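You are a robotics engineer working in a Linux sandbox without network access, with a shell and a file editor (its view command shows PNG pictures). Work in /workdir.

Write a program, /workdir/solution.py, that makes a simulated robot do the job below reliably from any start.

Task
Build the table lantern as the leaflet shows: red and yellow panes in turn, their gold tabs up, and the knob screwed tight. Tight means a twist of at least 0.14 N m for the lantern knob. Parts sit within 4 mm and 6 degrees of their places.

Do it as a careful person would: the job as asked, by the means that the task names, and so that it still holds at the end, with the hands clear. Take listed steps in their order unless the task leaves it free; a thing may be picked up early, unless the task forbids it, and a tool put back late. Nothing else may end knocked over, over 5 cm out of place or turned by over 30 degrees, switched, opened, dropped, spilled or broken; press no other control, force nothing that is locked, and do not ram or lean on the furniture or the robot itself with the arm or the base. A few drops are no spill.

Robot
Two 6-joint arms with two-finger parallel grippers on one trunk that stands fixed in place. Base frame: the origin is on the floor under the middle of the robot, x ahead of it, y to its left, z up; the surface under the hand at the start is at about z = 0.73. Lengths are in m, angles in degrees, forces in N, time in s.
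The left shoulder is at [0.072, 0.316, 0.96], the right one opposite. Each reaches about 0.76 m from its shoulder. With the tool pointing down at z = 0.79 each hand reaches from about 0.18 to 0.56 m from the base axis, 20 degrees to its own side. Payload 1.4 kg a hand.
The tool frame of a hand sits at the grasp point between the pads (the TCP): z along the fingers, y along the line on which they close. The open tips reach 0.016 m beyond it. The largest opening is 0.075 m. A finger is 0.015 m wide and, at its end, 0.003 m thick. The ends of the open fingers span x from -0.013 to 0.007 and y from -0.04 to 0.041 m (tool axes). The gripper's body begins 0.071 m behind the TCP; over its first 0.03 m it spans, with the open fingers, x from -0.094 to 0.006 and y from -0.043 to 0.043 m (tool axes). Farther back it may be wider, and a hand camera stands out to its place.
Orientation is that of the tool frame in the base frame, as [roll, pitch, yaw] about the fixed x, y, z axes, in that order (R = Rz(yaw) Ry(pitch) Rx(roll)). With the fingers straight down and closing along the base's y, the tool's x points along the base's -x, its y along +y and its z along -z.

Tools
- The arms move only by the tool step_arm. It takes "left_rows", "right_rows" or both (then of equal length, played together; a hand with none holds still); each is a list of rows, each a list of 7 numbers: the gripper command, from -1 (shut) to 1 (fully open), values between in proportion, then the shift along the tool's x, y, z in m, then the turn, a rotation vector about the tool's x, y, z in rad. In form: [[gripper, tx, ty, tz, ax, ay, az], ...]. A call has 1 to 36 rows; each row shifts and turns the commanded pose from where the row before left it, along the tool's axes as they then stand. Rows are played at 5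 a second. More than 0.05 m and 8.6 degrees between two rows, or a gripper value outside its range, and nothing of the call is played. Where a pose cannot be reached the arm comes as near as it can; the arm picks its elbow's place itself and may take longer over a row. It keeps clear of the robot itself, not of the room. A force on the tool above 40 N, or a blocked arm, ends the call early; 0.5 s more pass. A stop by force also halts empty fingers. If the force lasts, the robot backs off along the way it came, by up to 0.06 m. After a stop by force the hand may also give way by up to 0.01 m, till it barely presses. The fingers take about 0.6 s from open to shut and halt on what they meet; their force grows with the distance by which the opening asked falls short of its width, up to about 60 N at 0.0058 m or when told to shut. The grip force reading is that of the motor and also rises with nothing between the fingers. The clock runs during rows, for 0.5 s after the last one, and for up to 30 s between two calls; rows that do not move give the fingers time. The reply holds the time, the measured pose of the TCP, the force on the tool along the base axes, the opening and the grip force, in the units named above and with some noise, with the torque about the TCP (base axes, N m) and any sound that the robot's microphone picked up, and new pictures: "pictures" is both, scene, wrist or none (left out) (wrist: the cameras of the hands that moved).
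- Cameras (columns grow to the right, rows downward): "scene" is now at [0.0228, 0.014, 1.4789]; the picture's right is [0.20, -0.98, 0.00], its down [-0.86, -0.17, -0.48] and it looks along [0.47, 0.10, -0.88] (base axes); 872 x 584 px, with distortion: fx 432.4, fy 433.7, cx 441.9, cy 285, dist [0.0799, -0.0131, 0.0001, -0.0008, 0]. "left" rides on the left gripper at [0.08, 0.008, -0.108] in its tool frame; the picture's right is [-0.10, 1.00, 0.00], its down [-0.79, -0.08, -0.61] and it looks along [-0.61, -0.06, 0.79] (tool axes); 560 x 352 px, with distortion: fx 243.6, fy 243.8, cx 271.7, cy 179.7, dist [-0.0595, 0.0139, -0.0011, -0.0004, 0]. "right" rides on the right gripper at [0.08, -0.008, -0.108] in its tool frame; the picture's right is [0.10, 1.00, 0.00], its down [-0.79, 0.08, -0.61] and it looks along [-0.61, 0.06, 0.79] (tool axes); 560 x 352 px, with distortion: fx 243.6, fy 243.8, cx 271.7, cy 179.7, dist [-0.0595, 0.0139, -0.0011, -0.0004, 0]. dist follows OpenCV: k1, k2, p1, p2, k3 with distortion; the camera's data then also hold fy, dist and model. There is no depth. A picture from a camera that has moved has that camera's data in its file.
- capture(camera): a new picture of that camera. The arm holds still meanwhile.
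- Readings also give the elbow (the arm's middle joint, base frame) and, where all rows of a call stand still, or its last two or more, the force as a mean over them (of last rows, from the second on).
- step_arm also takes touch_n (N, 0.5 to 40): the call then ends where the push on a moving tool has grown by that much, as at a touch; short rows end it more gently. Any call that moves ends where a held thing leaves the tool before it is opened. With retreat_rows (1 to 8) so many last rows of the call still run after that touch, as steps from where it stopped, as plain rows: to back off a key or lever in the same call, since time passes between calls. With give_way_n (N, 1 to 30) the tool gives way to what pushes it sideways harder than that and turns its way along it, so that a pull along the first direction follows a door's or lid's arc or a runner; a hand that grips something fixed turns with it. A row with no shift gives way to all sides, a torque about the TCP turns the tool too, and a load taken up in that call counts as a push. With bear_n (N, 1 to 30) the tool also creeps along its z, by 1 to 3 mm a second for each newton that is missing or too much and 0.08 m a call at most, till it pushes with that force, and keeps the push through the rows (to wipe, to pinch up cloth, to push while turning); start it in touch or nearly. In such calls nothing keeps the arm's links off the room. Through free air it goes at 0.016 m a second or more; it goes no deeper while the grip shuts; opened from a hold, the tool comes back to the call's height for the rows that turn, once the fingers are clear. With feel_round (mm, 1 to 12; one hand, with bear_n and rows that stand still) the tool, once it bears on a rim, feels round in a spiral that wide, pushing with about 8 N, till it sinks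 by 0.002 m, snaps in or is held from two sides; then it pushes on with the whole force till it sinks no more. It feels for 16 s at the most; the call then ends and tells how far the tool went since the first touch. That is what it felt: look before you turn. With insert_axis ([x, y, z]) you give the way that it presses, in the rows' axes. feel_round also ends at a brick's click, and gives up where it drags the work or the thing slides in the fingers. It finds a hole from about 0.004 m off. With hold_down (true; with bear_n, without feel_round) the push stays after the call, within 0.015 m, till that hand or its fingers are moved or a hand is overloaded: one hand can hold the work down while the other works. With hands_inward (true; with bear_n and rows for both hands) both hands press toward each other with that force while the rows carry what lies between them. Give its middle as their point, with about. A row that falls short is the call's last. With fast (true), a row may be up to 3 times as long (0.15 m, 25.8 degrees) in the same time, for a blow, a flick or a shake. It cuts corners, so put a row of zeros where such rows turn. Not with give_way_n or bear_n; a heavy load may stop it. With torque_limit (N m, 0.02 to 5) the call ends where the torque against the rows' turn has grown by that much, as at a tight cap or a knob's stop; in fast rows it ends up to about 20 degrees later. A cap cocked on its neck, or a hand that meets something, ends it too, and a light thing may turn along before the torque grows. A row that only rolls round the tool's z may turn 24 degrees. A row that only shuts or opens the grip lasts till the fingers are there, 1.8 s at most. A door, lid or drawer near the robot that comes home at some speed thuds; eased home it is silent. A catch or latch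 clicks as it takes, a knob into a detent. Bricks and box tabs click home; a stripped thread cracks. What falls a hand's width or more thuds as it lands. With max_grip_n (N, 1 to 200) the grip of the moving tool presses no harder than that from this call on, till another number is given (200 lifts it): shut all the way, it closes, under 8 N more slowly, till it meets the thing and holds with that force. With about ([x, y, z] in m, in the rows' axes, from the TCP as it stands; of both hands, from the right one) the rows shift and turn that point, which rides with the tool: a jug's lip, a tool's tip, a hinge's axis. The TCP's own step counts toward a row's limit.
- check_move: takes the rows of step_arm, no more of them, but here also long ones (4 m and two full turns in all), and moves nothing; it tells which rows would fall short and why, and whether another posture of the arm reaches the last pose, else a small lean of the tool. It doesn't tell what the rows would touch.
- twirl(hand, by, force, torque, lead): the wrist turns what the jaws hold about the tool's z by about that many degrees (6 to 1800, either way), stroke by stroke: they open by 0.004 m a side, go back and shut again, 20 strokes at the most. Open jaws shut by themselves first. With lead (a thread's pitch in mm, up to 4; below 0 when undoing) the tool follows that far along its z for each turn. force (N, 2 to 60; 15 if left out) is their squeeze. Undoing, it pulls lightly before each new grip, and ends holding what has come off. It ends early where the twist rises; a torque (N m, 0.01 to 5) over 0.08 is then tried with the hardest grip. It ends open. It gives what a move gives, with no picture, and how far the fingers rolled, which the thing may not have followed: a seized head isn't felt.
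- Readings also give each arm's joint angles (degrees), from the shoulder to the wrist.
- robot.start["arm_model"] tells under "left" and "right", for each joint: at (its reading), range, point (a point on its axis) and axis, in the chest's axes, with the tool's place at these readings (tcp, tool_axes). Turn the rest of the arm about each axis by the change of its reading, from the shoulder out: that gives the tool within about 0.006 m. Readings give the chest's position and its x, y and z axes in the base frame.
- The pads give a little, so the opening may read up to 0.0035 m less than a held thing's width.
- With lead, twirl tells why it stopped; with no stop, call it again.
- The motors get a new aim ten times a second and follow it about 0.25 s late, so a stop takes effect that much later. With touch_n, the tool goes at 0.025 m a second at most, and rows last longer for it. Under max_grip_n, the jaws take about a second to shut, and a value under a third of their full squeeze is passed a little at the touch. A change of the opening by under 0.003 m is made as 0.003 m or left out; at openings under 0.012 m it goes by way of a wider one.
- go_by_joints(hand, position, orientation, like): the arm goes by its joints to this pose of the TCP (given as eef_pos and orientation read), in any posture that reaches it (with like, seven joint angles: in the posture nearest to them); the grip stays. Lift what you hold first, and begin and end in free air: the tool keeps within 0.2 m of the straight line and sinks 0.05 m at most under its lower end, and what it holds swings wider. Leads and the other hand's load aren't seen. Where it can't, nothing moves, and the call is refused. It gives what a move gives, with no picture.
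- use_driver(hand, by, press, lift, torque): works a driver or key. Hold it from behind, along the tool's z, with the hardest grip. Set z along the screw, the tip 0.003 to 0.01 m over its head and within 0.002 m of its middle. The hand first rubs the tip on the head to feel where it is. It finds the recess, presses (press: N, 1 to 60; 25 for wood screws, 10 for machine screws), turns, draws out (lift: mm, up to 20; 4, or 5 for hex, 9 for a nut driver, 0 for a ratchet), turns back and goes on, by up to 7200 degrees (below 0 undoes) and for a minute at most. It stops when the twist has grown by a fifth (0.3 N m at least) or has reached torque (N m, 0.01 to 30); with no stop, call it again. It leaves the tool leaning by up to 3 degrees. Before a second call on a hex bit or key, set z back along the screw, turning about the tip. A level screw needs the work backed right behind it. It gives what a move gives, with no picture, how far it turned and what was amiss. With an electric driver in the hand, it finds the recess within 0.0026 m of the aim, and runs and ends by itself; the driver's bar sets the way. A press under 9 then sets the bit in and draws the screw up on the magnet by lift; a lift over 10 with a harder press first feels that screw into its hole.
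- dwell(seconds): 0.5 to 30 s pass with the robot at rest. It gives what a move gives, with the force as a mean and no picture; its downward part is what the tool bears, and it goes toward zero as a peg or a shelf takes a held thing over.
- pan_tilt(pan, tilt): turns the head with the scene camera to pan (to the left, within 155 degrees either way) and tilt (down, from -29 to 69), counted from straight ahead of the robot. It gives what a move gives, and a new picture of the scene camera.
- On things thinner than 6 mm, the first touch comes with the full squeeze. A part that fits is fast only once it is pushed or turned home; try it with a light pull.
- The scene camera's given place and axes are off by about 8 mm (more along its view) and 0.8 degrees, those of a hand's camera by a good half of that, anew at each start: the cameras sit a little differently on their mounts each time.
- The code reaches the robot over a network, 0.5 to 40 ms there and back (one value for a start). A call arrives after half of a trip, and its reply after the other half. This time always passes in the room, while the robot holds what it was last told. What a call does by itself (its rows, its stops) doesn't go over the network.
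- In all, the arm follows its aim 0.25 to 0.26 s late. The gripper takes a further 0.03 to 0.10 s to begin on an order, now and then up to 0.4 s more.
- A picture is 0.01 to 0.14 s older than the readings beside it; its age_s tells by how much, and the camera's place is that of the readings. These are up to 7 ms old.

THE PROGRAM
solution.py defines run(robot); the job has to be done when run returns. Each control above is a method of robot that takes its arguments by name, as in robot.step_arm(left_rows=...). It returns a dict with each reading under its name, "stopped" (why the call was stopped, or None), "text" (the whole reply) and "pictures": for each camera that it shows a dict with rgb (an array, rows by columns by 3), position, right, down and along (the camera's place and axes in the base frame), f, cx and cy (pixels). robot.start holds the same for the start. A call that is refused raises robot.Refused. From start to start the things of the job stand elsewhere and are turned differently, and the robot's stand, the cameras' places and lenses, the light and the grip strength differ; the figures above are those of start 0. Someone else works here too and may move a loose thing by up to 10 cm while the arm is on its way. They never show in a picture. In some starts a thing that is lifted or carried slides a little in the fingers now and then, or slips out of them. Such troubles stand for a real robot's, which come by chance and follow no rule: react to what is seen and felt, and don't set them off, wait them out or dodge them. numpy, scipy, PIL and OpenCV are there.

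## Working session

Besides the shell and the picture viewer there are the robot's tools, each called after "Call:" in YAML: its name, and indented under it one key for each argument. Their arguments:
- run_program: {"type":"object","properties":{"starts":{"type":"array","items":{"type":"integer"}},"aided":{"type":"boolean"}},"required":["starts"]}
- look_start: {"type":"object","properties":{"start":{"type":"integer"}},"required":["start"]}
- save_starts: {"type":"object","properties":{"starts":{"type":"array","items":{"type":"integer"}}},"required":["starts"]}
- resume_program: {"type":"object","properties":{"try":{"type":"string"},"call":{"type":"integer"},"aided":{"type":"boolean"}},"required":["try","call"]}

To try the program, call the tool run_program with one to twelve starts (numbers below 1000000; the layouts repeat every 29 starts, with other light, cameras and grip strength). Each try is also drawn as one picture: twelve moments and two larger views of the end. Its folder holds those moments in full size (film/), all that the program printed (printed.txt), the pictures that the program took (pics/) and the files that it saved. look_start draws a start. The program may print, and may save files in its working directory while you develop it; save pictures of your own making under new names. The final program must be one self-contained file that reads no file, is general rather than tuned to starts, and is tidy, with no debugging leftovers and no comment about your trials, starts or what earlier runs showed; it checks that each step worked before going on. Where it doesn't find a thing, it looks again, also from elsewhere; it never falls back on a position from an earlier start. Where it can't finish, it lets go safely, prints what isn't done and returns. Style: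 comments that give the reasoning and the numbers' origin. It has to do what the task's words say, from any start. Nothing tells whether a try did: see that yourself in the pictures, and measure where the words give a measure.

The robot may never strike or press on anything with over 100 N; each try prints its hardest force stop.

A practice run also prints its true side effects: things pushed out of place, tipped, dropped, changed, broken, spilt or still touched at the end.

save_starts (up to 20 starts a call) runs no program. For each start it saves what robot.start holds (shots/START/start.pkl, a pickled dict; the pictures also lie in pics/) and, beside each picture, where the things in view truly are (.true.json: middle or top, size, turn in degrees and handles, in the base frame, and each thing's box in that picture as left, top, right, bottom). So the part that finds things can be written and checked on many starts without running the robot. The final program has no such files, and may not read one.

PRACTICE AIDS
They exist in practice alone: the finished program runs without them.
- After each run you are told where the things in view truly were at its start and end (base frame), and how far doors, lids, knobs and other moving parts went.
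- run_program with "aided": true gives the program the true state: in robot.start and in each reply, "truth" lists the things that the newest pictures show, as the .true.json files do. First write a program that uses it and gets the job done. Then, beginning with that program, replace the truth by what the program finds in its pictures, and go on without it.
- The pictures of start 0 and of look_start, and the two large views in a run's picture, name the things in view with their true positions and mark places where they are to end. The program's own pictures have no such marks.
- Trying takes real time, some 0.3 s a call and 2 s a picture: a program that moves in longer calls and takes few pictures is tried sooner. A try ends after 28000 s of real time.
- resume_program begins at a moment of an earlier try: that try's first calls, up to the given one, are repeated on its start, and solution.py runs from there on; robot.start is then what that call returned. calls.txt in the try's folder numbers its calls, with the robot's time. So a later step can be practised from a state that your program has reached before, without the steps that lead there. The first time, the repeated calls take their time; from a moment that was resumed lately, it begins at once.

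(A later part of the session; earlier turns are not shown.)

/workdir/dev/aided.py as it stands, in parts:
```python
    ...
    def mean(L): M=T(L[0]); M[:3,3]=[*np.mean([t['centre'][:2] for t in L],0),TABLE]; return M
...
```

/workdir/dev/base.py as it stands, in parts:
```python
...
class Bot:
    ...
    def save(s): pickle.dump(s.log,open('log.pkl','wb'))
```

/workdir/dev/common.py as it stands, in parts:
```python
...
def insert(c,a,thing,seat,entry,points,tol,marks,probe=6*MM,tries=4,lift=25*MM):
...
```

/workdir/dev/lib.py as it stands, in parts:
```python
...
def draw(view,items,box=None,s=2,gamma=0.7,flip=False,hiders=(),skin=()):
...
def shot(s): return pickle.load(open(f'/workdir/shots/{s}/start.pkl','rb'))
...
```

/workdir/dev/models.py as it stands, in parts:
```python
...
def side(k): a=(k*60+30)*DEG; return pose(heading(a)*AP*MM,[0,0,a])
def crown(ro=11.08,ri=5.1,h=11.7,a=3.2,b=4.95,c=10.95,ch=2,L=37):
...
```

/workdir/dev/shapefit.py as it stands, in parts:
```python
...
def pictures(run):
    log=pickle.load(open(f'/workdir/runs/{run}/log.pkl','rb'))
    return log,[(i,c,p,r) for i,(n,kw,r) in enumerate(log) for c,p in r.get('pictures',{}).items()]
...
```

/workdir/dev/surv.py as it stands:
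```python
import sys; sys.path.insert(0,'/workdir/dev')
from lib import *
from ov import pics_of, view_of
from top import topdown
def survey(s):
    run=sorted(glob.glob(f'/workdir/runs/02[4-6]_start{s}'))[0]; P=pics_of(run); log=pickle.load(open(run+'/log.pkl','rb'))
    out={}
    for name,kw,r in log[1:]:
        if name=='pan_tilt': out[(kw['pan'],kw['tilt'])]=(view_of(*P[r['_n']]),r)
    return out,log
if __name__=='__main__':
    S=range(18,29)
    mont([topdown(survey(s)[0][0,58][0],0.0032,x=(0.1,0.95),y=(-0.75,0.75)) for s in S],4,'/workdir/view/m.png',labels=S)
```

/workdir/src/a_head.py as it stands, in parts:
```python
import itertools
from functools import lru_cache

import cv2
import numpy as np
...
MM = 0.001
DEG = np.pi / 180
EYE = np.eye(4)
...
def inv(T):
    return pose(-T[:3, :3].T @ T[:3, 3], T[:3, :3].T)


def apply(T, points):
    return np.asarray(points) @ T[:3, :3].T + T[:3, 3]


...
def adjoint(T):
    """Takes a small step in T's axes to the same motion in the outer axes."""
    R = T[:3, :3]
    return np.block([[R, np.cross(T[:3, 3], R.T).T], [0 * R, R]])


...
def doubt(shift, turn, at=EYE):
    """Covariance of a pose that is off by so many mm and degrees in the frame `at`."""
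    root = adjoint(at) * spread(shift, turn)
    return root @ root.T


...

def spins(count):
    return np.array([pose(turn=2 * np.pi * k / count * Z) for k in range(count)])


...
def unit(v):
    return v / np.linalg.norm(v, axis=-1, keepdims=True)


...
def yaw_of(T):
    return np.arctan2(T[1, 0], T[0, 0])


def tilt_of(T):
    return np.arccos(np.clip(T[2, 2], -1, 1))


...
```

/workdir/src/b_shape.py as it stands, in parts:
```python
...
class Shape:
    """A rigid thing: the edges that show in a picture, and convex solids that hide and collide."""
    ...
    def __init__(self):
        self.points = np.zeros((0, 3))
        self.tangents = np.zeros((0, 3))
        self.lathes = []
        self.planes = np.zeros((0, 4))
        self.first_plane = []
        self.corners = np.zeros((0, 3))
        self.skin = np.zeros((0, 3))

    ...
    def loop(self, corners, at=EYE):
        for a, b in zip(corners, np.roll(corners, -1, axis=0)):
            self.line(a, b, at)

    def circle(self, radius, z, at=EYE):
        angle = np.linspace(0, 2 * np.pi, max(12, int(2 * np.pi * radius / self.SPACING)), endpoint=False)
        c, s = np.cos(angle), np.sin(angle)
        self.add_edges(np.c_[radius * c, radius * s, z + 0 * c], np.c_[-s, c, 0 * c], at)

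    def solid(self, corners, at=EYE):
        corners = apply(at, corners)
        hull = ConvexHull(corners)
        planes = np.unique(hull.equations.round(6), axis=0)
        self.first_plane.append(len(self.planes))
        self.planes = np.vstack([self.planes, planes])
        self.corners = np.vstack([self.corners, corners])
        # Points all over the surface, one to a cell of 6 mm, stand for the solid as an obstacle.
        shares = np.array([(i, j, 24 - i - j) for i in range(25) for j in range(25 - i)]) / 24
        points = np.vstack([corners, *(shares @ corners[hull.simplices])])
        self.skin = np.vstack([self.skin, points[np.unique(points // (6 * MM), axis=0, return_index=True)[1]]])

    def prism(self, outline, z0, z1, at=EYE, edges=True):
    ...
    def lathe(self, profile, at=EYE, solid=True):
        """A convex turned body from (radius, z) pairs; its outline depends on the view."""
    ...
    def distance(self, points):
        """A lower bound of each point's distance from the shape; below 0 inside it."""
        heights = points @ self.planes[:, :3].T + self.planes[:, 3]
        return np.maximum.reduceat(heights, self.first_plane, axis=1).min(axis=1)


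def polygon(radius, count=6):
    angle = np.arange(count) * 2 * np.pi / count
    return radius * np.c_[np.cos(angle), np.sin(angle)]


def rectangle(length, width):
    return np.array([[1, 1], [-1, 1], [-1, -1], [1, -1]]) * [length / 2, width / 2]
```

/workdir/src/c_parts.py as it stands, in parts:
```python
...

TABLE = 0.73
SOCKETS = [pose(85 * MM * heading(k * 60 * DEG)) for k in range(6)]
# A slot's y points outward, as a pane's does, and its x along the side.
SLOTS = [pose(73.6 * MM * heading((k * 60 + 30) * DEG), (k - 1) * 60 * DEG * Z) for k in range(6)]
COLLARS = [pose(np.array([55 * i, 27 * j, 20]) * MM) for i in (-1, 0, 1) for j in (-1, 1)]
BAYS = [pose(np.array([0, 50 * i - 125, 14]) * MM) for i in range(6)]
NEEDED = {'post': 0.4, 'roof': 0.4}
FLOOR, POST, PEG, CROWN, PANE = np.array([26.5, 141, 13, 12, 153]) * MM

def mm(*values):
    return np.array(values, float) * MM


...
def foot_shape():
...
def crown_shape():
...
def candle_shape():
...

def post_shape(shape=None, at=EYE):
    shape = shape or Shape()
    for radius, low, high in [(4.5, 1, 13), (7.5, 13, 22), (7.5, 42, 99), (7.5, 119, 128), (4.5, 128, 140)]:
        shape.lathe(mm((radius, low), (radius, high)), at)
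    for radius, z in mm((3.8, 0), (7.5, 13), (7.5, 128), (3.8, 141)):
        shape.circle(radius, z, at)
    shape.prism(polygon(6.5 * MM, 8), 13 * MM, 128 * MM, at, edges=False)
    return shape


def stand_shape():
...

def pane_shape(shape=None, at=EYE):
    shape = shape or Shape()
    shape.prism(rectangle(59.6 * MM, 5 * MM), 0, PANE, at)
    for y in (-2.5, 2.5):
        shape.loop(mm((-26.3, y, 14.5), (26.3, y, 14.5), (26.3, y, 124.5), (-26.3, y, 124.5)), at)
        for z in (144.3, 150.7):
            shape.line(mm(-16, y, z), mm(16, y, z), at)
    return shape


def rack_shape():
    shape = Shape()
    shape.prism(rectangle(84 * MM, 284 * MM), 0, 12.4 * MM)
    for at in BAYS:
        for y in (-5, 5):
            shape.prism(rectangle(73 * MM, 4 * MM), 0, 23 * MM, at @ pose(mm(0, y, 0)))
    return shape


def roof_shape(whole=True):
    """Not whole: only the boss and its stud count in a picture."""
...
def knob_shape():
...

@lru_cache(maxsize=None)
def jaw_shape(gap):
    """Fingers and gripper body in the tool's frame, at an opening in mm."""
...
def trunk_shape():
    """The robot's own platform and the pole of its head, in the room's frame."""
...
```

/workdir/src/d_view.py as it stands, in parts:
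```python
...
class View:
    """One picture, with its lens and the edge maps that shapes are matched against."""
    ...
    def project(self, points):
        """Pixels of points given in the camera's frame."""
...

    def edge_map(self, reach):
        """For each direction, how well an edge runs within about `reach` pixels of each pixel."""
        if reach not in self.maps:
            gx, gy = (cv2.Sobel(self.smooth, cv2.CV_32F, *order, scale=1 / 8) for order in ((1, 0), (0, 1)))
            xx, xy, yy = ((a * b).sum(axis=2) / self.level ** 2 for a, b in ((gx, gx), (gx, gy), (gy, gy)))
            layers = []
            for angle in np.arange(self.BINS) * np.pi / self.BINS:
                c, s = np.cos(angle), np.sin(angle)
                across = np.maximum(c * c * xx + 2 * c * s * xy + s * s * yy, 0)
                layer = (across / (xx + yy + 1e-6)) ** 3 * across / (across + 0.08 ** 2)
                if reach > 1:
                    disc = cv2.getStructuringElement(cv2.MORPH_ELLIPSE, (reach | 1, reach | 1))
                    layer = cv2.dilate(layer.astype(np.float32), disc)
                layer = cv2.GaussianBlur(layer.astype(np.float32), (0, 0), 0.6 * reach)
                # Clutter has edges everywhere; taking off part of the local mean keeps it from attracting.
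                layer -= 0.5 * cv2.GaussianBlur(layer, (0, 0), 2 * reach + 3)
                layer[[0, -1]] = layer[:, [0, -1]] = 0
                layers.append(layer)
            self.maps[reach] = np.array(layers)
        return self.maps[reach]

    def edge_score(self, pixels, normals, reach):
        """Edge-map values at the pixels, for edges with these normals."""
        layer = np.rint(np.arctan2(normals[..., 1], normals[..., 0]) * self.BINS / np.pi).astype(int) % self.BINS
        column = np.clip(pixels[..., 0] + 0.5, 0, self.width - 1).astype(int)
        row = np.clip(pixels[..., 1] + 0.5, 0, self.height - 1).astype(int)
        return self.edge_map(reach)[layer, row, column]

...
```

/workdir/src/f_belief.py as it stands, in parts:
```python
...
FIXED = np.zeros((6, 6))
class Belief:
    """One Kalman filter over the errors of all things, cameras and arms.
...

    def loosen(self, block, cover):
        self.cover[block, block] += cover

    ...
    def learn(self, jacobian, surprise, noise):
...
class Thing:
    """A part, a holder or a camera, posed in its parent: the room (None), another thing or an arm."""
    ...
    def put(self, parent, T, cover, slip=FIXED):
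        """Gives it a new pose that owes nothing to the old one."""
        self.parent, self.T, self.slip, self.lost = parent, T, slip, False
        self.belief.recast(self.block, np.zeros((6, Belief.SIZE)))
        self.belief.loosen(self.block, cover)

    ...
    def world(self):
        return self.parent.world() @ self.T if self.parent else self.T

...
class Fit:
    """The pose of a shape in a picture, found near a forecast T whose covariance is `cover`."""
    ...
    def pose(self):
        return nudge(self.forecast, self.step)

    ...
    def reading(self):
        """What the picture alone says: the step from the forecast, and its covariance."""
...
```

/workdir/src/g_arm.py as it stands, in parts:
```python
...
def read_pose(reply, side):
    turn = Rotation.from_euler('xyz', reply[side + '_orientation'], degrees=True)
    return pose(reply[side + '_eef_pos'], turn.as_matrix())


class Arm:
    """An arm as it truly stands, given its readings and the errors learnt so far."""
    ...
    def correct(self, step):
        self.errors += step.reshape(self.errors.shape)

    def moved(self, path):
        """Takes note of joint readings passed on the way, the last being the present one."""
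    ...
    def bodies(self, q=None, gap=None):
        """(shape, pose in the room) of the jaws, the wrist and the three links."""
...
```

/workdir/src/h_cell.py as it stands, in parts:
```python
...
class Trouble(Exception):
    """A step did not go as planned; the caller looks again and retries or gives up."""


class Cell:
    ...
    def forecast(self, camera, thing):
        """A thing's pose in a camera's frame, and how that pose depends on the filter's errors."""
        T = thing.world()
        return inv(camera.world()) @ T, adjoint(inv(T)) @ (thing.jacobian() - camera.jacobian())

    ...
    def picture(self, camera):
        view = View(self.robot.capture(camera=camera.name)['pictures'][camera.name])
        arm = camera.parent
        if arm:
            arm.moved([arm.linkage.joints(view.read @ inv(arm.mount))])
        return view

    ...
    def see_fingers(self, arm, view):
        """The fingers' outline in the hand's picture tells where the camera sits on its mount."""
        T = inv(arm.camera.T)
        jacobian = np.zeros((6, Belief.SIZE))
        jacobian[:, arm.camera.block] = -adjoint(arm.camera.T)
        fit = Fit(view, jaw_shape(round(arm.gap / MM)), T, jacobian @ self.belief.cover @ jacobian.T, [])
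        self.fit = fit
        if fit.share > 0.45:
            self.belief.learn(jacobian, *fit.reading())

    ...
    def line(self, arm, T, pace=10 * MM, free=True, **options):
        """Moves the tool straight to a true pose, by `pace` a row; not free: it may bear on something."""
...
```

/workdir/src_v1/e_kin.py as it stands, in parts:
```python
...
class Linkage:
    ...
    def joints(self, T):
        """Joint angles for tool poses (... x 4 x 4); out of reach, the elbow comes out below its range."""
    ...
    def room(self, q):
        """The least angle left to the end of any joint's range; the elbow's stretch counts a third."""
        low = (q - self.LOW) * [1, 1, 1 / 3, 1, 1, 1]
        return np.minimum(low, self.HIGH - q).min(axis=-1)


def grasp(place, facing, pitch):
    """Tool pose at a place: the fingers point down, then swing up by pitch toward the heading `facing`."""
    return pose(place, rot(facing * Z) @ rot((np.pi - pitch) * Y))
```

View /workdir/view/m.png

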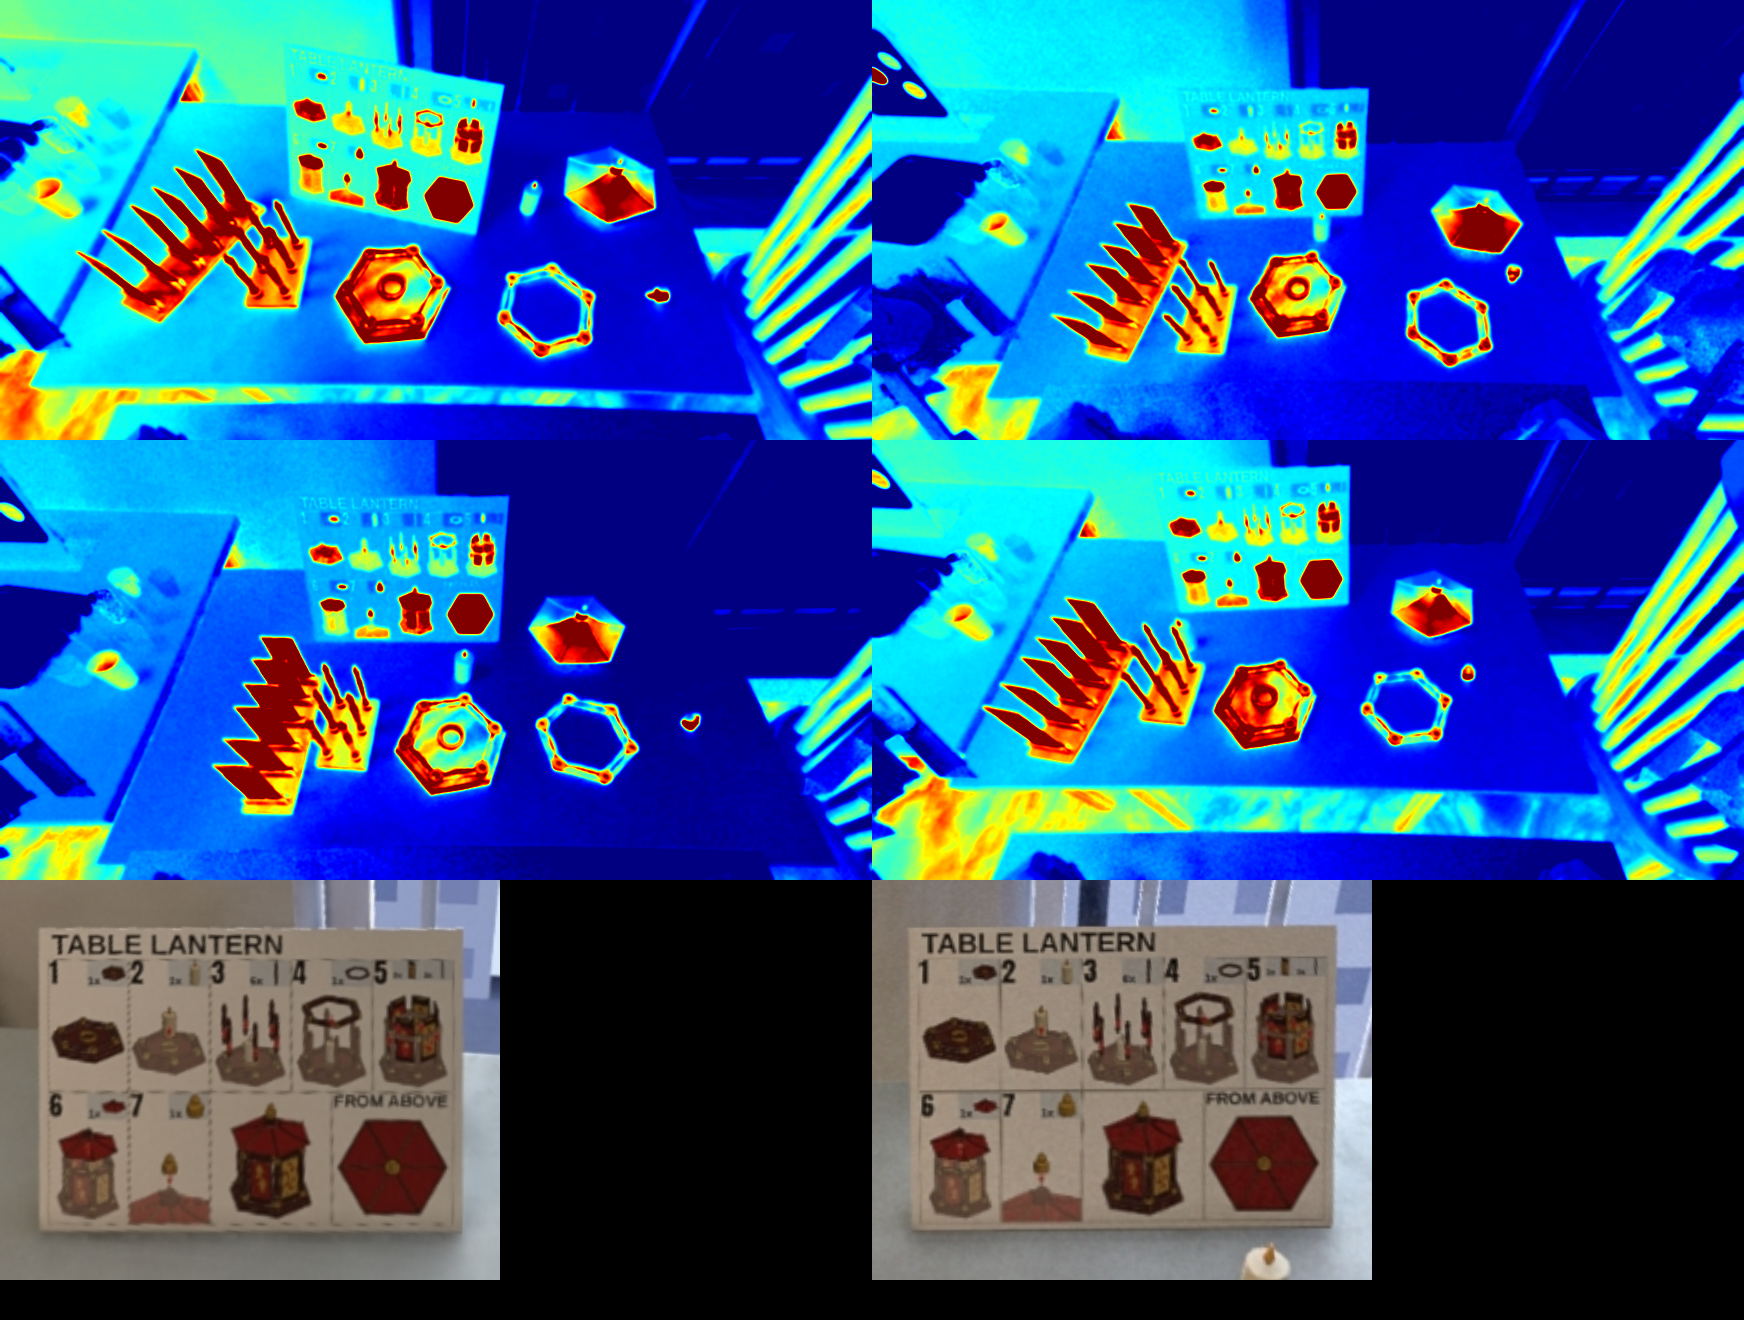

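```bash
cd /workdir; cp -r src src_v2
python3 - <<'E'
import re
def sub(f,a,b,n=1):
    s=open(f).read(); assert a in s,(f,a); open(f,'w').write(s.replace(a,b,n))
sub('src/a_head.py','import itertools\nfrom functools import lru_cache\n','import itertools\nfrom collections import namedtuple\nfrom functools import lru_cache\n')
sub('src/a_head.py',"def spins(count):\n    return np.array([pose(turn=2 * np.pi * k / count * Z) for k in range(count)])",
"def spins(count):\n    return np.array([pose(turn=2 * np.pi * k / count * Z) for k in range(count)])")
sub('src/b_shape.py',"        self.corners = np.zeros((0, 3))\n","        self.solids = []\n        self.corners = np.zeros((0, 3))\n")
sub('src/b_shape.py',"        self.corners = np.vstack([self.corners, corners])\n","        self.solids.append(corners)\n        self.corners = np.vstack(self.solids)\n")
sub('src/b_shape.py',"def polygon(radius, count=6):",'''class Group:
    """Several shapes, as (shape, pose) pairs, that are matched to a picture as one."""

    def __init__(self, members):
        self.members = members
        self.skin = np.vstack([apply(T, shape.skin) for shape, T in members])

    def edges(self, eye):
        each = [(T, *shape.edges(apply(inv(T), eye))) for shape, T in self.members]
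        return np.vstack([apply(T, points) for T, points, _ in each]), np.vstack([along @ T[:3, :3].T for T, _, along in each])

    def hides(self, points, eye, grow):
        hidden = np.zeros(len(points), bool)
        for shape, T in self.members:
            hidden[~hidden] = shape.hides(apply(inv(T), points[~hidden]), apply(inv(T), eye), grow)
        return hidden


def polygon(radius, count=6):''')
sub('src/c_parts.py',"NEEDED = {'post': 0.4, 'roof': 0.4}\n","")
sub('src/c_parts.py',"def post_shape(shape=None, at=EYE):\n    shape = shape or Shape()","def post_shape():\n    shape = Shape()")
sub('src/c_parts.py',"shape.lathe(mm((radius, low), (radius, high)), at)\n    for radius, z in mm((3.8, 0), (7.5, 13), (7.5, 128), (3.8, 141)):\n        shape.circle(radius, z, at)\n    shape.prism(polygon(6.5 * MM, 8), 13 * MM, 128 * MM, at, edges=False)",
"shape.lathe(mm((radius, low), (radius, high)))\n    for radius, z in mm((3.8, 0), (7.5, 13), (7.5, 128), (3.8, 141)):\n        shape.circle(radius, z)\n    shape.prism(polygon(6.5 * MM, 8), 13 * MM, 128 * MM, edges=False)")
s=open('src/c_parts.py').read()
a=s.index('def pane_shape'); b=s.index('def rack_shape')
s=s[:a]+'''def pane_shape():
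    shape = Shape()
    shape.prism(rectangle(59.6 * MM, 5 * MM), 0, PANE)
    for y in (-2.5, 2.5):
        shape.loop(mm((-26.3, y, 14.5), (26.3, y, 14.5), (26.3, y, 124.5), (-26.3, y, 124.5)))
        for z in (144.3, 150.7):
            shape.line(mm(-16, y, z), mm(16, y, z))
    return shape


'''+s[b:]
s=s.replace("@lru_cache(maxsize=None)\ndef jaw_shape",'''def leaflet_shape():
    """An A3 board that leans back, with the edges of its title and of the hexagon printed on it."""
    shape, board = Shape(), pose(turn=31 * DEG * Y)
    shape.loop(mm((0, 212, 0), (0, -212, 0), (0, -212, 301), (0, 212, 301)), board)
    shape.loop(np.c_[np.zeros(6), polygon(55 * MM) + mm(-142, 63)], board)
    for z in (277, 294):
        shape.line(mm(0, 198, z), mm(0, -34, z), board)
    for y, z in itertools.product(np.arange(-159, 160, 106), (50, 150, 251)):
        shape.prism(rectangle(6 * MM, 106 * MM), -50 * MM, 50 * MM, board @ pose(mm(3.5, y, z)), edges=False)
    return shape


def table_shape():
    shape = Shape()
    shape.loop(np.c_[rectangle(*TABLE_SIZE), np.zeros(4)])
    return shape


@lru_cache(maxsize=None)
def jaw_shape''').replace("TABLE = 0.73\n","TABLE = 0.73\nTABLE_SIZE = np.array([0.7, 1.19])\n")
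open('src/c_parts.py','w').write(s)

sub('src/d_view.py','''    def edge_map(self, reach):''','''    def warm(self):
        """Where the picture is redder or yellower than the grey table around, as every part is."""
        red, _, blue = cv2.split(cv2.GaussianBlur(self.rgb, (0, 0), 1.2))
        warmth = (red - blue) / (red + blue + 0.05)
        return cv2.morphologyEx(warmth, cv2.MORPH_TOPHAT, np.ones((171, 171), np.uint8)) > 0.05

    def covered(self, hiders):
        """The pixels that known shapes take up, with a rim of two."""
        mask = np.zeros((self.height, self.width), np.uint8)
        for shape, T, _ in hiders:
            for corners in shape.solids:
                seen = apply(T, corners)
                if seen[:, 2].min() > 0.02:
                    cv2.fillConvexPoly(mask, cv2.convexHull(np.rint(self.project(seen)).astype(np.int32)), 1)
        mask[[0, -1]] = mask[:, [0, -1]] = 1
        return cv2.dilate(mask, np.ones((5, 5), np.uint8)) > 0

    def index(self, pixels):
        """Row and column of the nearest pixels inside the picture."""
        return (np.clip(pixels[..., 1] + 0.5, 0, self.height - 1).astype(int),
                np.clip(pixels[..., 0] + 0.5, 0, self.width - 1).astype(int))

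    def edge_map(self, reach):''')
sub('src/d_view.py','''        column = np.clip(pixels[..., 0] + 0.5, 0, self.width - 1).astype(int)
        row = np.clip(pixels[..., 1] + 0.5, 0, self.height - 1).astype(int)
        return self.edge_map(reach)[layer, row, column]''','''        return self.edge_map(reach)[(layer, *self.index(pixels))]''')
s=open('src/d_view.py').read().rstrip()+'''


def scan(view, camera, shape, rests, places, hiders):
    """Tries a shape in each rest pose at each place; returns the best few distinct poses in the room.

    Only poses that lie on warm pixels which no known thing explains are scored by their edges.
    """
    random, back = np.random.default_rng(0), inv(camera)
    covered = view.covered(hiders)
    fresh = view.warm() & ~covered
    skin, outlines, found = random.choice(shape.skin, 24), {}, []
    for rest in rests:
        T, shifts = back @ rest, (places @ back[:3, :3].T).astype(np.float32)
        kept = np.arange(len(places))
        for count in (4, 24):
            where = view.index(view.project(apply(T, skin[:count]).astype(np.float32) + shifts[kept, None]))
            kept = kept[((fresh | covered)[where].mean(axis=1) > 0.7) & (fresh[where].mean(axis=1) > 0.2)]
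        # Which edges show changes little within some 15 degrees of view.
        eyes = (camera[:3, 3] - places[kept] - rest[:3, 3]) @ rest[:3, :3]
        views = np.rint(4 * unit(eyes))
        for key in np.unique(views, axis=0):
            same = (views == key).all(axis=1)
            if tuple(key) not in outlines:
                points, tangents = shape.edges(eyes[same][0])
                shown = random.permutation(len(points))[:600]
                shown = shown[~shape.hides(points[shown], eyes[same][0], -0.3 * MM)][:150]
                outlines[tuple(key)] = points[shown], points[shown] + MM * tangents[shown]
            pixels, ahead = (view.project(apply(T, points).astype(np.float32) + shifts[kept[same], None])
                             for points in outlines[tuple(key)])
            scores = view.edge_score(pixels, (ahead - pixels)[..., ::-1] * [1, -1], 3) * ~covered[view.index(pixels)]
            found += [(score, place, rest) for score, place in zip(scores.mean(axis=1), places[kept[same]])]
    best = []
    for _, place, rest in sorted(found, key=lambda entry: -entry[0])[:400]:
        T = pose(place) @ rest
        if len(best) < 8 and all(np.abs(apply(T, skin) - apply(other, skin)).max() > 12 * MM for other in best):
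            best.append(T)
    return best


'''
open('src/d_view.py','w').write(s)

sub('src/f_belief.py','''    def loosen(self, block, cover):''','''    def save(self):
        return self.cover.copy(), [dict(vars(member)) for member in self.members]

    def restore(self, saved):
        self.cover = saved[0].copy()
        for member, values in zip(self.members, saved[1]):
            vars(member).update(values)

    def loosen(self, block, cover):''')
sub('src/g_arm.py',"self.errors += step.reshape(self.errors.shape)","self.errors = self.errors + step.reshape(self.errors.shape)")
E
cat > src/e_kinds.py <<'E'


# ---------------------------------------------------------------- how each part is held and fitted

PAD = pose(mm(0, 0, 8))     # the middle of the pads' ends, where they touch first
AROUND = range(0, 360, 15)

# holds: tool poses in the part's frame; width and opening of the jaws in m; squeeze in N;
# tilt: the tool's lean from upright, in degrees, that serves best.
Grip = namedtuple('Grip', 'holds width opening squeeze tilt')

# entry: the part's height over its seat at the first touch; rest: the height at which it is let go;
# points: the places on it that must meet their counterparts, to within `tolerance`;
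# play: how loosely it sits, in mm and degrees.
Joint = namedtuple('Joint', 'entry rest points tolerance play')

# period: the turn in degrees after which it looks the same (0: any); rests: how it can lie on the table;
# share: how much of its outline a picture must show; weight in N; rise: the lift that frees it;
# grips and side_grips: for when it is upright and when it lies on its side.
Kind = namedtuple('Kind', 'shape period rests share weight rise grips side_grips joint',
                  defaults=(0.5, 0, 0, (), (), None))


def grasps(place, facings, pitches, at=EYE):
    """Tool poses, in a part's frame, that have the pads at a place; angles in degrees."""
    return np.array([at @ grasp(place, f * DEG, p * DEG) @ inv(PAD) for p in pitches for f in facings])


def side_grasps(place, facing=180):
    """Holds on a lying part from above, with the hand either way round, leaning toward the part's top."""
    pitches = np.arange(45, 91, 5)
    return np.vstack([grasps(place, [facing], pitches), grasps(place, [facing + 180], -pitches)])


def lying(height, middle, up=X):
    """A part on its side, with the axis `up` upward and its middle over the origin."""
    turn = np.array([Z, np.cross(up, Z), up])
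    return pose(height * MM * Z, turn) @ pose(-middle * MM * Z)


TIP = np.zeros((1, 3))
KINDS = {
    'foot': Kind(foot_shape(), 60, [EYE], 0.5, 8.0, 25 * MM,
                 [Grip(grasps(mm(0, 0, 37), AROUND, (5, 15, 25, 35)), 49.4 * MM, 62 * MM, 60, 10)]),
    'roof': Kind(roof_shape(), 60, [EYE], 0.4, 2.5, 50 * MM,
                 [Grip(grasps(mm(0, 0, 79), AROUND, range(5, 61, 5)), 30 * MM, 50 * MM, 60, 25)], (),
                 Joint(14 * MM, 0, np.c_[polygon(70 * MM), np.zeros(6)], 1.2 * MM, ([1, 1, .5], [.3, .3, 1.5]))),
    # The crown is held across the two rails of one side.
    'crown': Kind(crown_shape(), 60, [EYE], 0.5, 0.8, 50 * MM,
                  [Grip(np.vstack([grasps(mm(0, 0, 10.5), (0, 180), range(0, 41, 10), at) for at in SLOTS]),
                        22 * MM, 45 * MM, 60, 20)], (),
                  Joint(13 * MM, 0, np.array(SOCKETS)[:, :3, 3], 1.2 * MM, ([1, 1, .5], [.3, .3, .5]))),
    'rack': Kind(rack_shape(), 180, [EYE]),
    'stand': Kind(stand_shape(), 180, [EYE]),
    'leaflet': Kind(leaflet_shape(), 90, [EYE], 0.4),
    'post': Kind(post_shape(), 0, [lying(7.5, 70.5)], 0.4, 0.3, 40 * MM,
                 [Grip(grasps(mm(0, 0, 92), AROUND, range(15, 46, 5)), 16 * MM, 32 * MM, 60, 25)],
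                 [Grip(side_grasps(mm(3.5, 0, 80)), 16 * MM, 36 * MM, 60, 20)],
                 Joint(13.5 * MM, 0, TIP, 0.7 * MM, ([.4, .4, .5], [.5, .5, 0]))),
    # A pane is held at its tab, by the faces or by the edges, and let go before the fingers meet the crown.
    'pane': Kind(pane_shape(), 360, [lying(2.5, 76.5, Y)], 0.5, 0.3, 35 * MM,
                 [Grip(grasps(mm(0, 0, 147), (0, 180), range(-10, 51, 5)), 5 * MM, 22 * MM, 40, 20),
                  Grip(grasps(mm(0, 0, 147), (90, 270), range(20, 51, 5)), 60 * MM, 72 * MM, 20, 25)],
                 [Grip(side_grasps(mm(0, 7.5, 140), 270), 60 * MM, 75 * MM, 30, 20)],
                 Joint(140 * MM, 5 * MM, mm((-30, 0, 0), (30, 0, 0)), 0.7 * MM, ([.7, .5, .5], [.3, .3, .5]))),
    'candle': Kind(candle_shape(), 0, [EYE, lying(19, 35)], 0.5, 0.6, 50 * MM,
                   [Grip(grasps(mm(0, 0, 55), AROUND, range(5, 51, 5)), 38 * MM, 55 * MM, 20, 25)],
                   [Grip(side_grasps(mm(0, 0, 50)), 38 * MM, 58 * MM, 30, 20)],
                   Joint(12 * MM, 0, TIP, 0.6 * MM, ([.7, .7, .5], [.3, .3, 0]))),
    # The knob slides 7 mm onto the stud before the thread takes.
    'knob': Kind(knob_shape(), 0, [lying(14, 18), EYE], 0.5, 0.3, 40 * MM,
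                 [Grip(grasps(mm(0, 0, 11.5), AROUND, range(20, 46, 5)), 28 * MM, 50 * MM, 30, 35)],
                 [Grip(side_grasps(mm(0, 0, 11)), 28 * MM, 50 * MM, 30, 20)],
                 Joint(7 * MM, 0, TIP, 0.4 * MM, ([.5, .5, 1], [1, 1, 0]))),
}


def on_table(T, shift, turn):
    """Covariance of a thing at T that may be shifted (mm) and turned (degrees) flat on the table."""
    return doubt([shift, shift, 0.15], [0.05, 0.05, turn], inv(T) @ pose([*T[:2, 3], TABLE]))
E
cat > src/h_eyes.py <<'E'


# ---------------------------------------------------------------- looking

class Trouble(Exception):
    """A step did not go as planned; the caller looks again and retries or gives up."""


class Part(Thing):
    """A thing on the table. It counts as lost until a picture has shown it."""

    def __init__(self, belief, name):
        self.kind = KINDS[name]
        super().__init__(belief, name, self.kind.shape)
        self.lost, self.fitted = True, False
        self.haunts = []        # (parent, pose) of seats that it may have dropped into
        self.tints = []

    def rests(self):
        """Its ways to lie on the table, turned in steps of some 6 mm at its ends, nearest to how it lay."""
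        poses = []
        for rest in self.kind.rests:
            upright = tilt_of(rest) < 1 * DEG
            period = self.kind.period * DEG if upright else 2 * np.pi
            radius = np.linalg.norm(apply(rest, self.shape.corners)[:, :2], axis=1).max()
            count = int(period * np.clip(radius, 0.025, 0.14) / (8 * MM)) + 1
            poses += [pose(turn=(upright * yaw_of(self.world()) + period * ((k + 0.5) / count - 0.5)) * Z) @ rest
                      for k in range(count)]
        return poses

    def lay(self, T, shift, turn):
        """Notes that it lies on the table at T, give or take so many mm and degrees."""
        spins_freely = self.kind.period == 0 and tilt_of(T) < 45 * DEG
        slip = on_table(T, 4, 0 if spins_freely else 10 if self.name == 'knob' else 3)
        self.put(None, T, on_table(T, shift, 0 if spins_freely else turn), slip)
        self.fitted = False

    def seat(self, parent, T):
        """Notes that it sits in a seat of the parent. A part that hangs on a rim shows as a slip."""
        shift, turn = self.kind.joint.play
        self.put(parent, T, doubt(np.array(shift), np.array(turn)), doubt([2, 2, 5], [2.5, 2.5, 2 * (self.kind.period > 0)]))


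class Eyes:
    """What stands where, as the three cameras tell it."""

    TRUNK = trunk_shape()
    ENOUGH = 50             # pixels of outline; less could be matched by chance

    def __init__(self, robot):
        self.robot = robot
        self.belief = Belief()
        self.arms = self.left, self.right = [Arm(self.belief, robot.start, side) for side in ('left', 'right')]
        self.head = Thing(self.belief, 'scene')
        self.table = Thing(self.belief, 'table', table_shape())
        self.table.lost = True
        # The large things come first: once found, they explain the pixels in which small ones might be fancied.
        names = ['foot', 'roof', 'crown', 'rack', 'stand', 'leaflet'] + 6 * ['pane'] + 6 * ['post'] + ['candle', 'knob']
        self.things = [Part(self.belief, name) for name in names]
        self.foot, self.roof, self.crown, self.rack, self.stand, self.leaflet = self.things[:6]
        self.panes, self.posts = self.things[6:12], self.things[12:18]
        self.candle, self.knob = self.things[18:]
        for part, holder, seat in zip(self.panes + self.posts, 6 * [self.rack] + 6 * [self.stand], BAYS + COLLARS):
            part.seat(holder, seat)

    def other(self, arm):
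        return self.arms[arm is self.left]

    def held(self, arm):
        return next((thing for thing in self.things if thing.parent is arm), None)

    def known(self):
        """The things whose places are known."""
        return [thing for thing in self.things if not thing.lost and not getattr(thing.parent, 'lost', False)]

    def family(self, thing):
        """A thing and all that sits on it."""
        return [thing] + [each for child in self.things if child.parent is thing for each in self.family(child)]

    def hiders(self, camera, skip):
        """All that may stand between a camera and the things in `skip`, in the camera's frame."""
        back = inv(camera.world())
        hiders = [(thing.shape, back @ thing.world(), 0) for thing in self.known() if thing not in skip]
        for arm in self.arms:
            own = camera.parent is arm
            hiders += [(shape, back @ T, 0.7 * MM if own else 4 * MM) for shape, T in arm.bodies()[:1 if own else None]]
        return hiders + [(self.TRUNK, back, 0)] * (camera is self.head)

    def forecast(self, camera, thing):
        """A thing's pose in a camera's frame, and how that pose depends on the filter's errors."""
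        T = thing.world()
        return inv(camera.world()) @ T, adjoint(inv(T)) @ (thing.jacobian() - camera.jacobian())

    @staticmethod
    def joined(things):
        """The things as one shape, in the frame of the first."""
        return Group([(thing.shape, inv(things[0].world()) @ thing.world()) for thing in things])

    def match(self, view, camera, things, share, noise=FIXED):
        """Fits things as one in a picture, and learns from it if that share of their outline shows."""
        T, jacobian = self.forecast(camera, things[0])
        fit = Fit(view, self.joined(things), T, jacobian @ self.belief.cover @ jacobian.T, self.hiders(camera, things))
        if fit.length >= self.ENOUGH and fit.share >= share:
            step, own_noise = fit.reading()
            self.belief.learn(jacobian, step, own_noise + noise)
        return fit

    def locate(self, views, thing):
        """Matches a thing in (camera, picture) pairs. Returns the share of its outline that shows; None: out of sight."""
        def attempt():
            fits = [self.match(view, camera, [thing], thing.kind.share) for camera, view in views]
            fits = [fit for fit in fits if fit.length >= self.ENOUGH]
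            return np.average([fit.share for fit in fits], weights=[fit.length for fit in fits]) if fits else None

        before = self.belief.save()
        share = attempt()
        if share is not None and share < 0.8:
            # It may have slipped. A looser fit always gains a little, so it must gain clearly, over all pictures.
            after = self.belief.save()
            self.belief.restore(before)
            self.belief.loosen(thing.block, thing.slip)
            looser = attempt()
            if looser is not None and looser > max(share + 0.07, thing.kind.share + 0.03):
                return looser
            self.belief.restore(after)
        return share

    def picture(self, camera):
        view = View(self.robot.capture(camera=camera.name)['pictures'][camera.name])
        arm = camera.parent
        if arm:
            arm.moved([arm.linkage.joints(view.read @ inv(arm.mount))])
            self.orient(view, camera)
        return view

    def orient(self, view, camera):
        """A hand camera that may be far off is first set right by all things at once, which cannot be mistaken."""
        things = [thing for thing in self.known() if thing.parent not in self.arms]
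        if things and (camera.jacobian() @ self.belief.cover @ camera.jacobian().T)[3:, 3:].trace() > (1.2 * DEG) ** 2:
            self.match(view, camera, things, 0.3, doubt(2.5, 0.5))

    def look(self, cameras, things):
        """Takes pictures and matches the things in them, in this order. True: found; False: not there; None: not in view."""
        views = [(camera, self.picture(camera)) for camera in cameras]
        shares = {thing: self.locate(views, thing) for thing in things if thing in self.known()}
        return {thing: None if share is None else bool(share >= thing.kind.share) for thing, share in shares.items()}

    def see_fingers(self, arm, view):
        """The fingers' outline in the hand's picture tells where the camera sits on its mount."""
        jacobian = np.zeros((6, Belief.SIZE))
        jacobian[:, arm.camera.block] = -adjoint(arm.camera.T)
        fit = Fit(view, jaw_shape(round(arm.gap / MM)), inv(arm.camera.T), jacobian @ self.belief.cover @ jacobian.T, [])
        if fit.share > 0.45:
            self.belief.learn(jacobian, *fit.reading())

    def turn_head(self, pan, tilt):
        view = View(self.robot.pan_tilt(pan=pan, tilt=tilt)['pictures']['scene'])
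        self.head.put(None, view.read, doubt([5, 5, 12], 0.7))
        return view

    # ------------------------------------------------------------ finding things anew

    def find_table(self, view):
        """The table stands square before the robot, within a hand's breadth; its edges also calibrate the head."""
        if self.table.lost:
            self.table.put(None, pose([0.55, 0, TABLE]), doubt([80, 80, 0.1], [0.02, 0.02, 2]))
            self.table.lost = self.match(view, self.head, [self.table], 0.35, doubt(1.5, 0.2)).share < 0.35

    def grid(self, step, margin):
        """Places on the table, at least `margin` from its edges."""
        x, y = (np.arange(margin - size / 2, size / 2 - margin, step) for size in TABLE_SIZE)
        return apply(self.table.world(), np.stack(np.broadcast_arrays(x[:, None], y, 0), axis=-1).reshape(-1, 3))

    def find(self, view, camera, thing):
        """Seeks a thing, with all that sits on it, in the seats it has been near and all over the table."""
        family, before, options = self.family(thing), self.belief.save(), []
        rests = thing.rests()
        poses = scan(view, camera.world(), self.joined(family), rests, self.grid(7 * MM, 0), self.hiders(camera, family))
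        others = np.vstack([np.zeros((1, 3))] + [apply(each.world(), each.shape.skin) for each in self.known() if each not in family])
        for parent, T in thing.haunts + [(None, T) for T in poses]:
            if parent:
                thing.seat(parent, T)
                self.belief.loosen(thing.block, thing.slip)
            else:
                thing.lay(T, 5, 10 if thing.name == 'knob' else 4)
            fit = self.match(view, camera, family, thing.kind.share)
            apart = parent or thing.shape.distance(apply(inv(thing.world()), others)).min() > -5 * MM
            if fit.length >= self.ENOUGH and fit.share >= thing.kind.share and apart:
                options.append((fit.share * fit.length ** 0.3, self.belief.save()))
            self.belief.restore(before)
        if options:
            self.belief.restore(max(options, key=lambda option: option[0])[1])
        return bool(options)

    def survey(self, view, camera):
        """Checks every thing in a picture, and seeks those that are lost or not where they were."""
        for thing in self.things:
            if thing.parent in self.arms or getattr(thing.parent, 'lost', False):
                continue
            share = 0 if thing.lost else self.locate([(camera, view)], thing)
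            if share is not None and share < thing.kind.share:
                self.find(view, camera, thing)
E
mv src/e_kinds.py src/e_parts_how.py; mv src/e_kin.py src/e_a_kin.py; mv src/h_cell.py src/i_hands.py /tmp/; ls src
cat > dev/d1.py <<'E'
import sys; sys.path.insert(0,'/workdir/dev')
from surv import *
class Dummy:
    class Refused(Exception): pass
    def __init__(s,start): s.start=start
def parked(s,cls=None):
    V,log=survey(s); c=(cls or Eyes)(Dummy(shot(s))); v,r=V[0,58]
    for a in c.arms: a.moved([a.linkage.joints(read_pose(r,a.side))]); a.command=read_pose(r,a.side)
    c.head.put(None,v.read,doubt([5,5,12],0.7))
    return c,V,r
if __name__=='__main__':
  for s in map(int,sys.argv[1:]):
    c,V,r=parked(s); v=V[0,58][0]; t0=time.time()
    c.find_table(v); c.survey(v,c.head)
    out=[]
    for t in [c.table]+c.things:
        if t.lost: out.append(t.name.upper()+' LOST'); continue
        f=c.match(v,c.head,[t],2); m=[u for u in r['truth'] if t.name in u['name']]
        e=''
        if m:
            p=apply(t.world(),mm(0,0,60 if t.name in('post','pane') else 0)); e=' %.0f'%(min(np.linalg.norm(p[:2]-u['centre'][:2]) for u in m)/MM)
        out.append(('%s %.2f%s'%(t.name[:3],f.share,e),t.name))
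    L=[o if isinstance(o,str) else o[0] for o in out if isinstance(o,str) or o[1] not in('post','pane')]
    P={k:[o[0].split()[1:] for o in out if not isinstance(o,str) and o[1]==k] for k in('post','pane')}
    print(s,'%.0fs'%(time.time()-t0),'|'.join(L),*['%s min %s max %s'%(k,min(x[0] for x in P[k]),max(int(x[1]) for x in P[k])) for k in P if P[k]],flush=True)
    os.makedirs('/workdir/view/found',exist_ok=True)
    cv2.imwrite('/workdir/view/found/%d.png'%s,draw(v,[(t.shape,inv(c.head.world())@t.world()) for t in c.known()+[c.table]],s=1))
    pickle.dump([(t.name,t.lost,t.world()) for t in [c.table]+c.things],open('/workdir/view/found/%d.pkl'%s,'wb'))
E
python3 dev/d1.py 0 6 22
```

```text
a_head.py
b_shape.py
c_parts.py
d_view.py
e_a_kin.py
e_parts_how.py
f_belief.py
g_arm.py
h_eyes.py
0 28s tab 0.85|foo 0.82 8|roo 0.77 8|cro 0.93 4|rac 0.76|sta 0.69|lea 0.82|can 0.83 8|kno 0.90 post min 0.69 max 13 pane min 0.75 max 14
6 26s tab 0.59|foo 0.72 14|roo 0.66 21|cro 0.85 15|RACK LOST|sta 0.51|lea 0.85|can 0.65 504|kno 0.56 post min 0.77 max 13 pane min 0.00 max 624
22 26s tab 0.89|foo 0.80 5|roo 0.76 14|cro 0.88 10|rac 0.79|sta 0.67|lea 0.91|CANDLE LOST|kno 0.99 post min 0.74 max 4 pane min 0.74 max 5
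```

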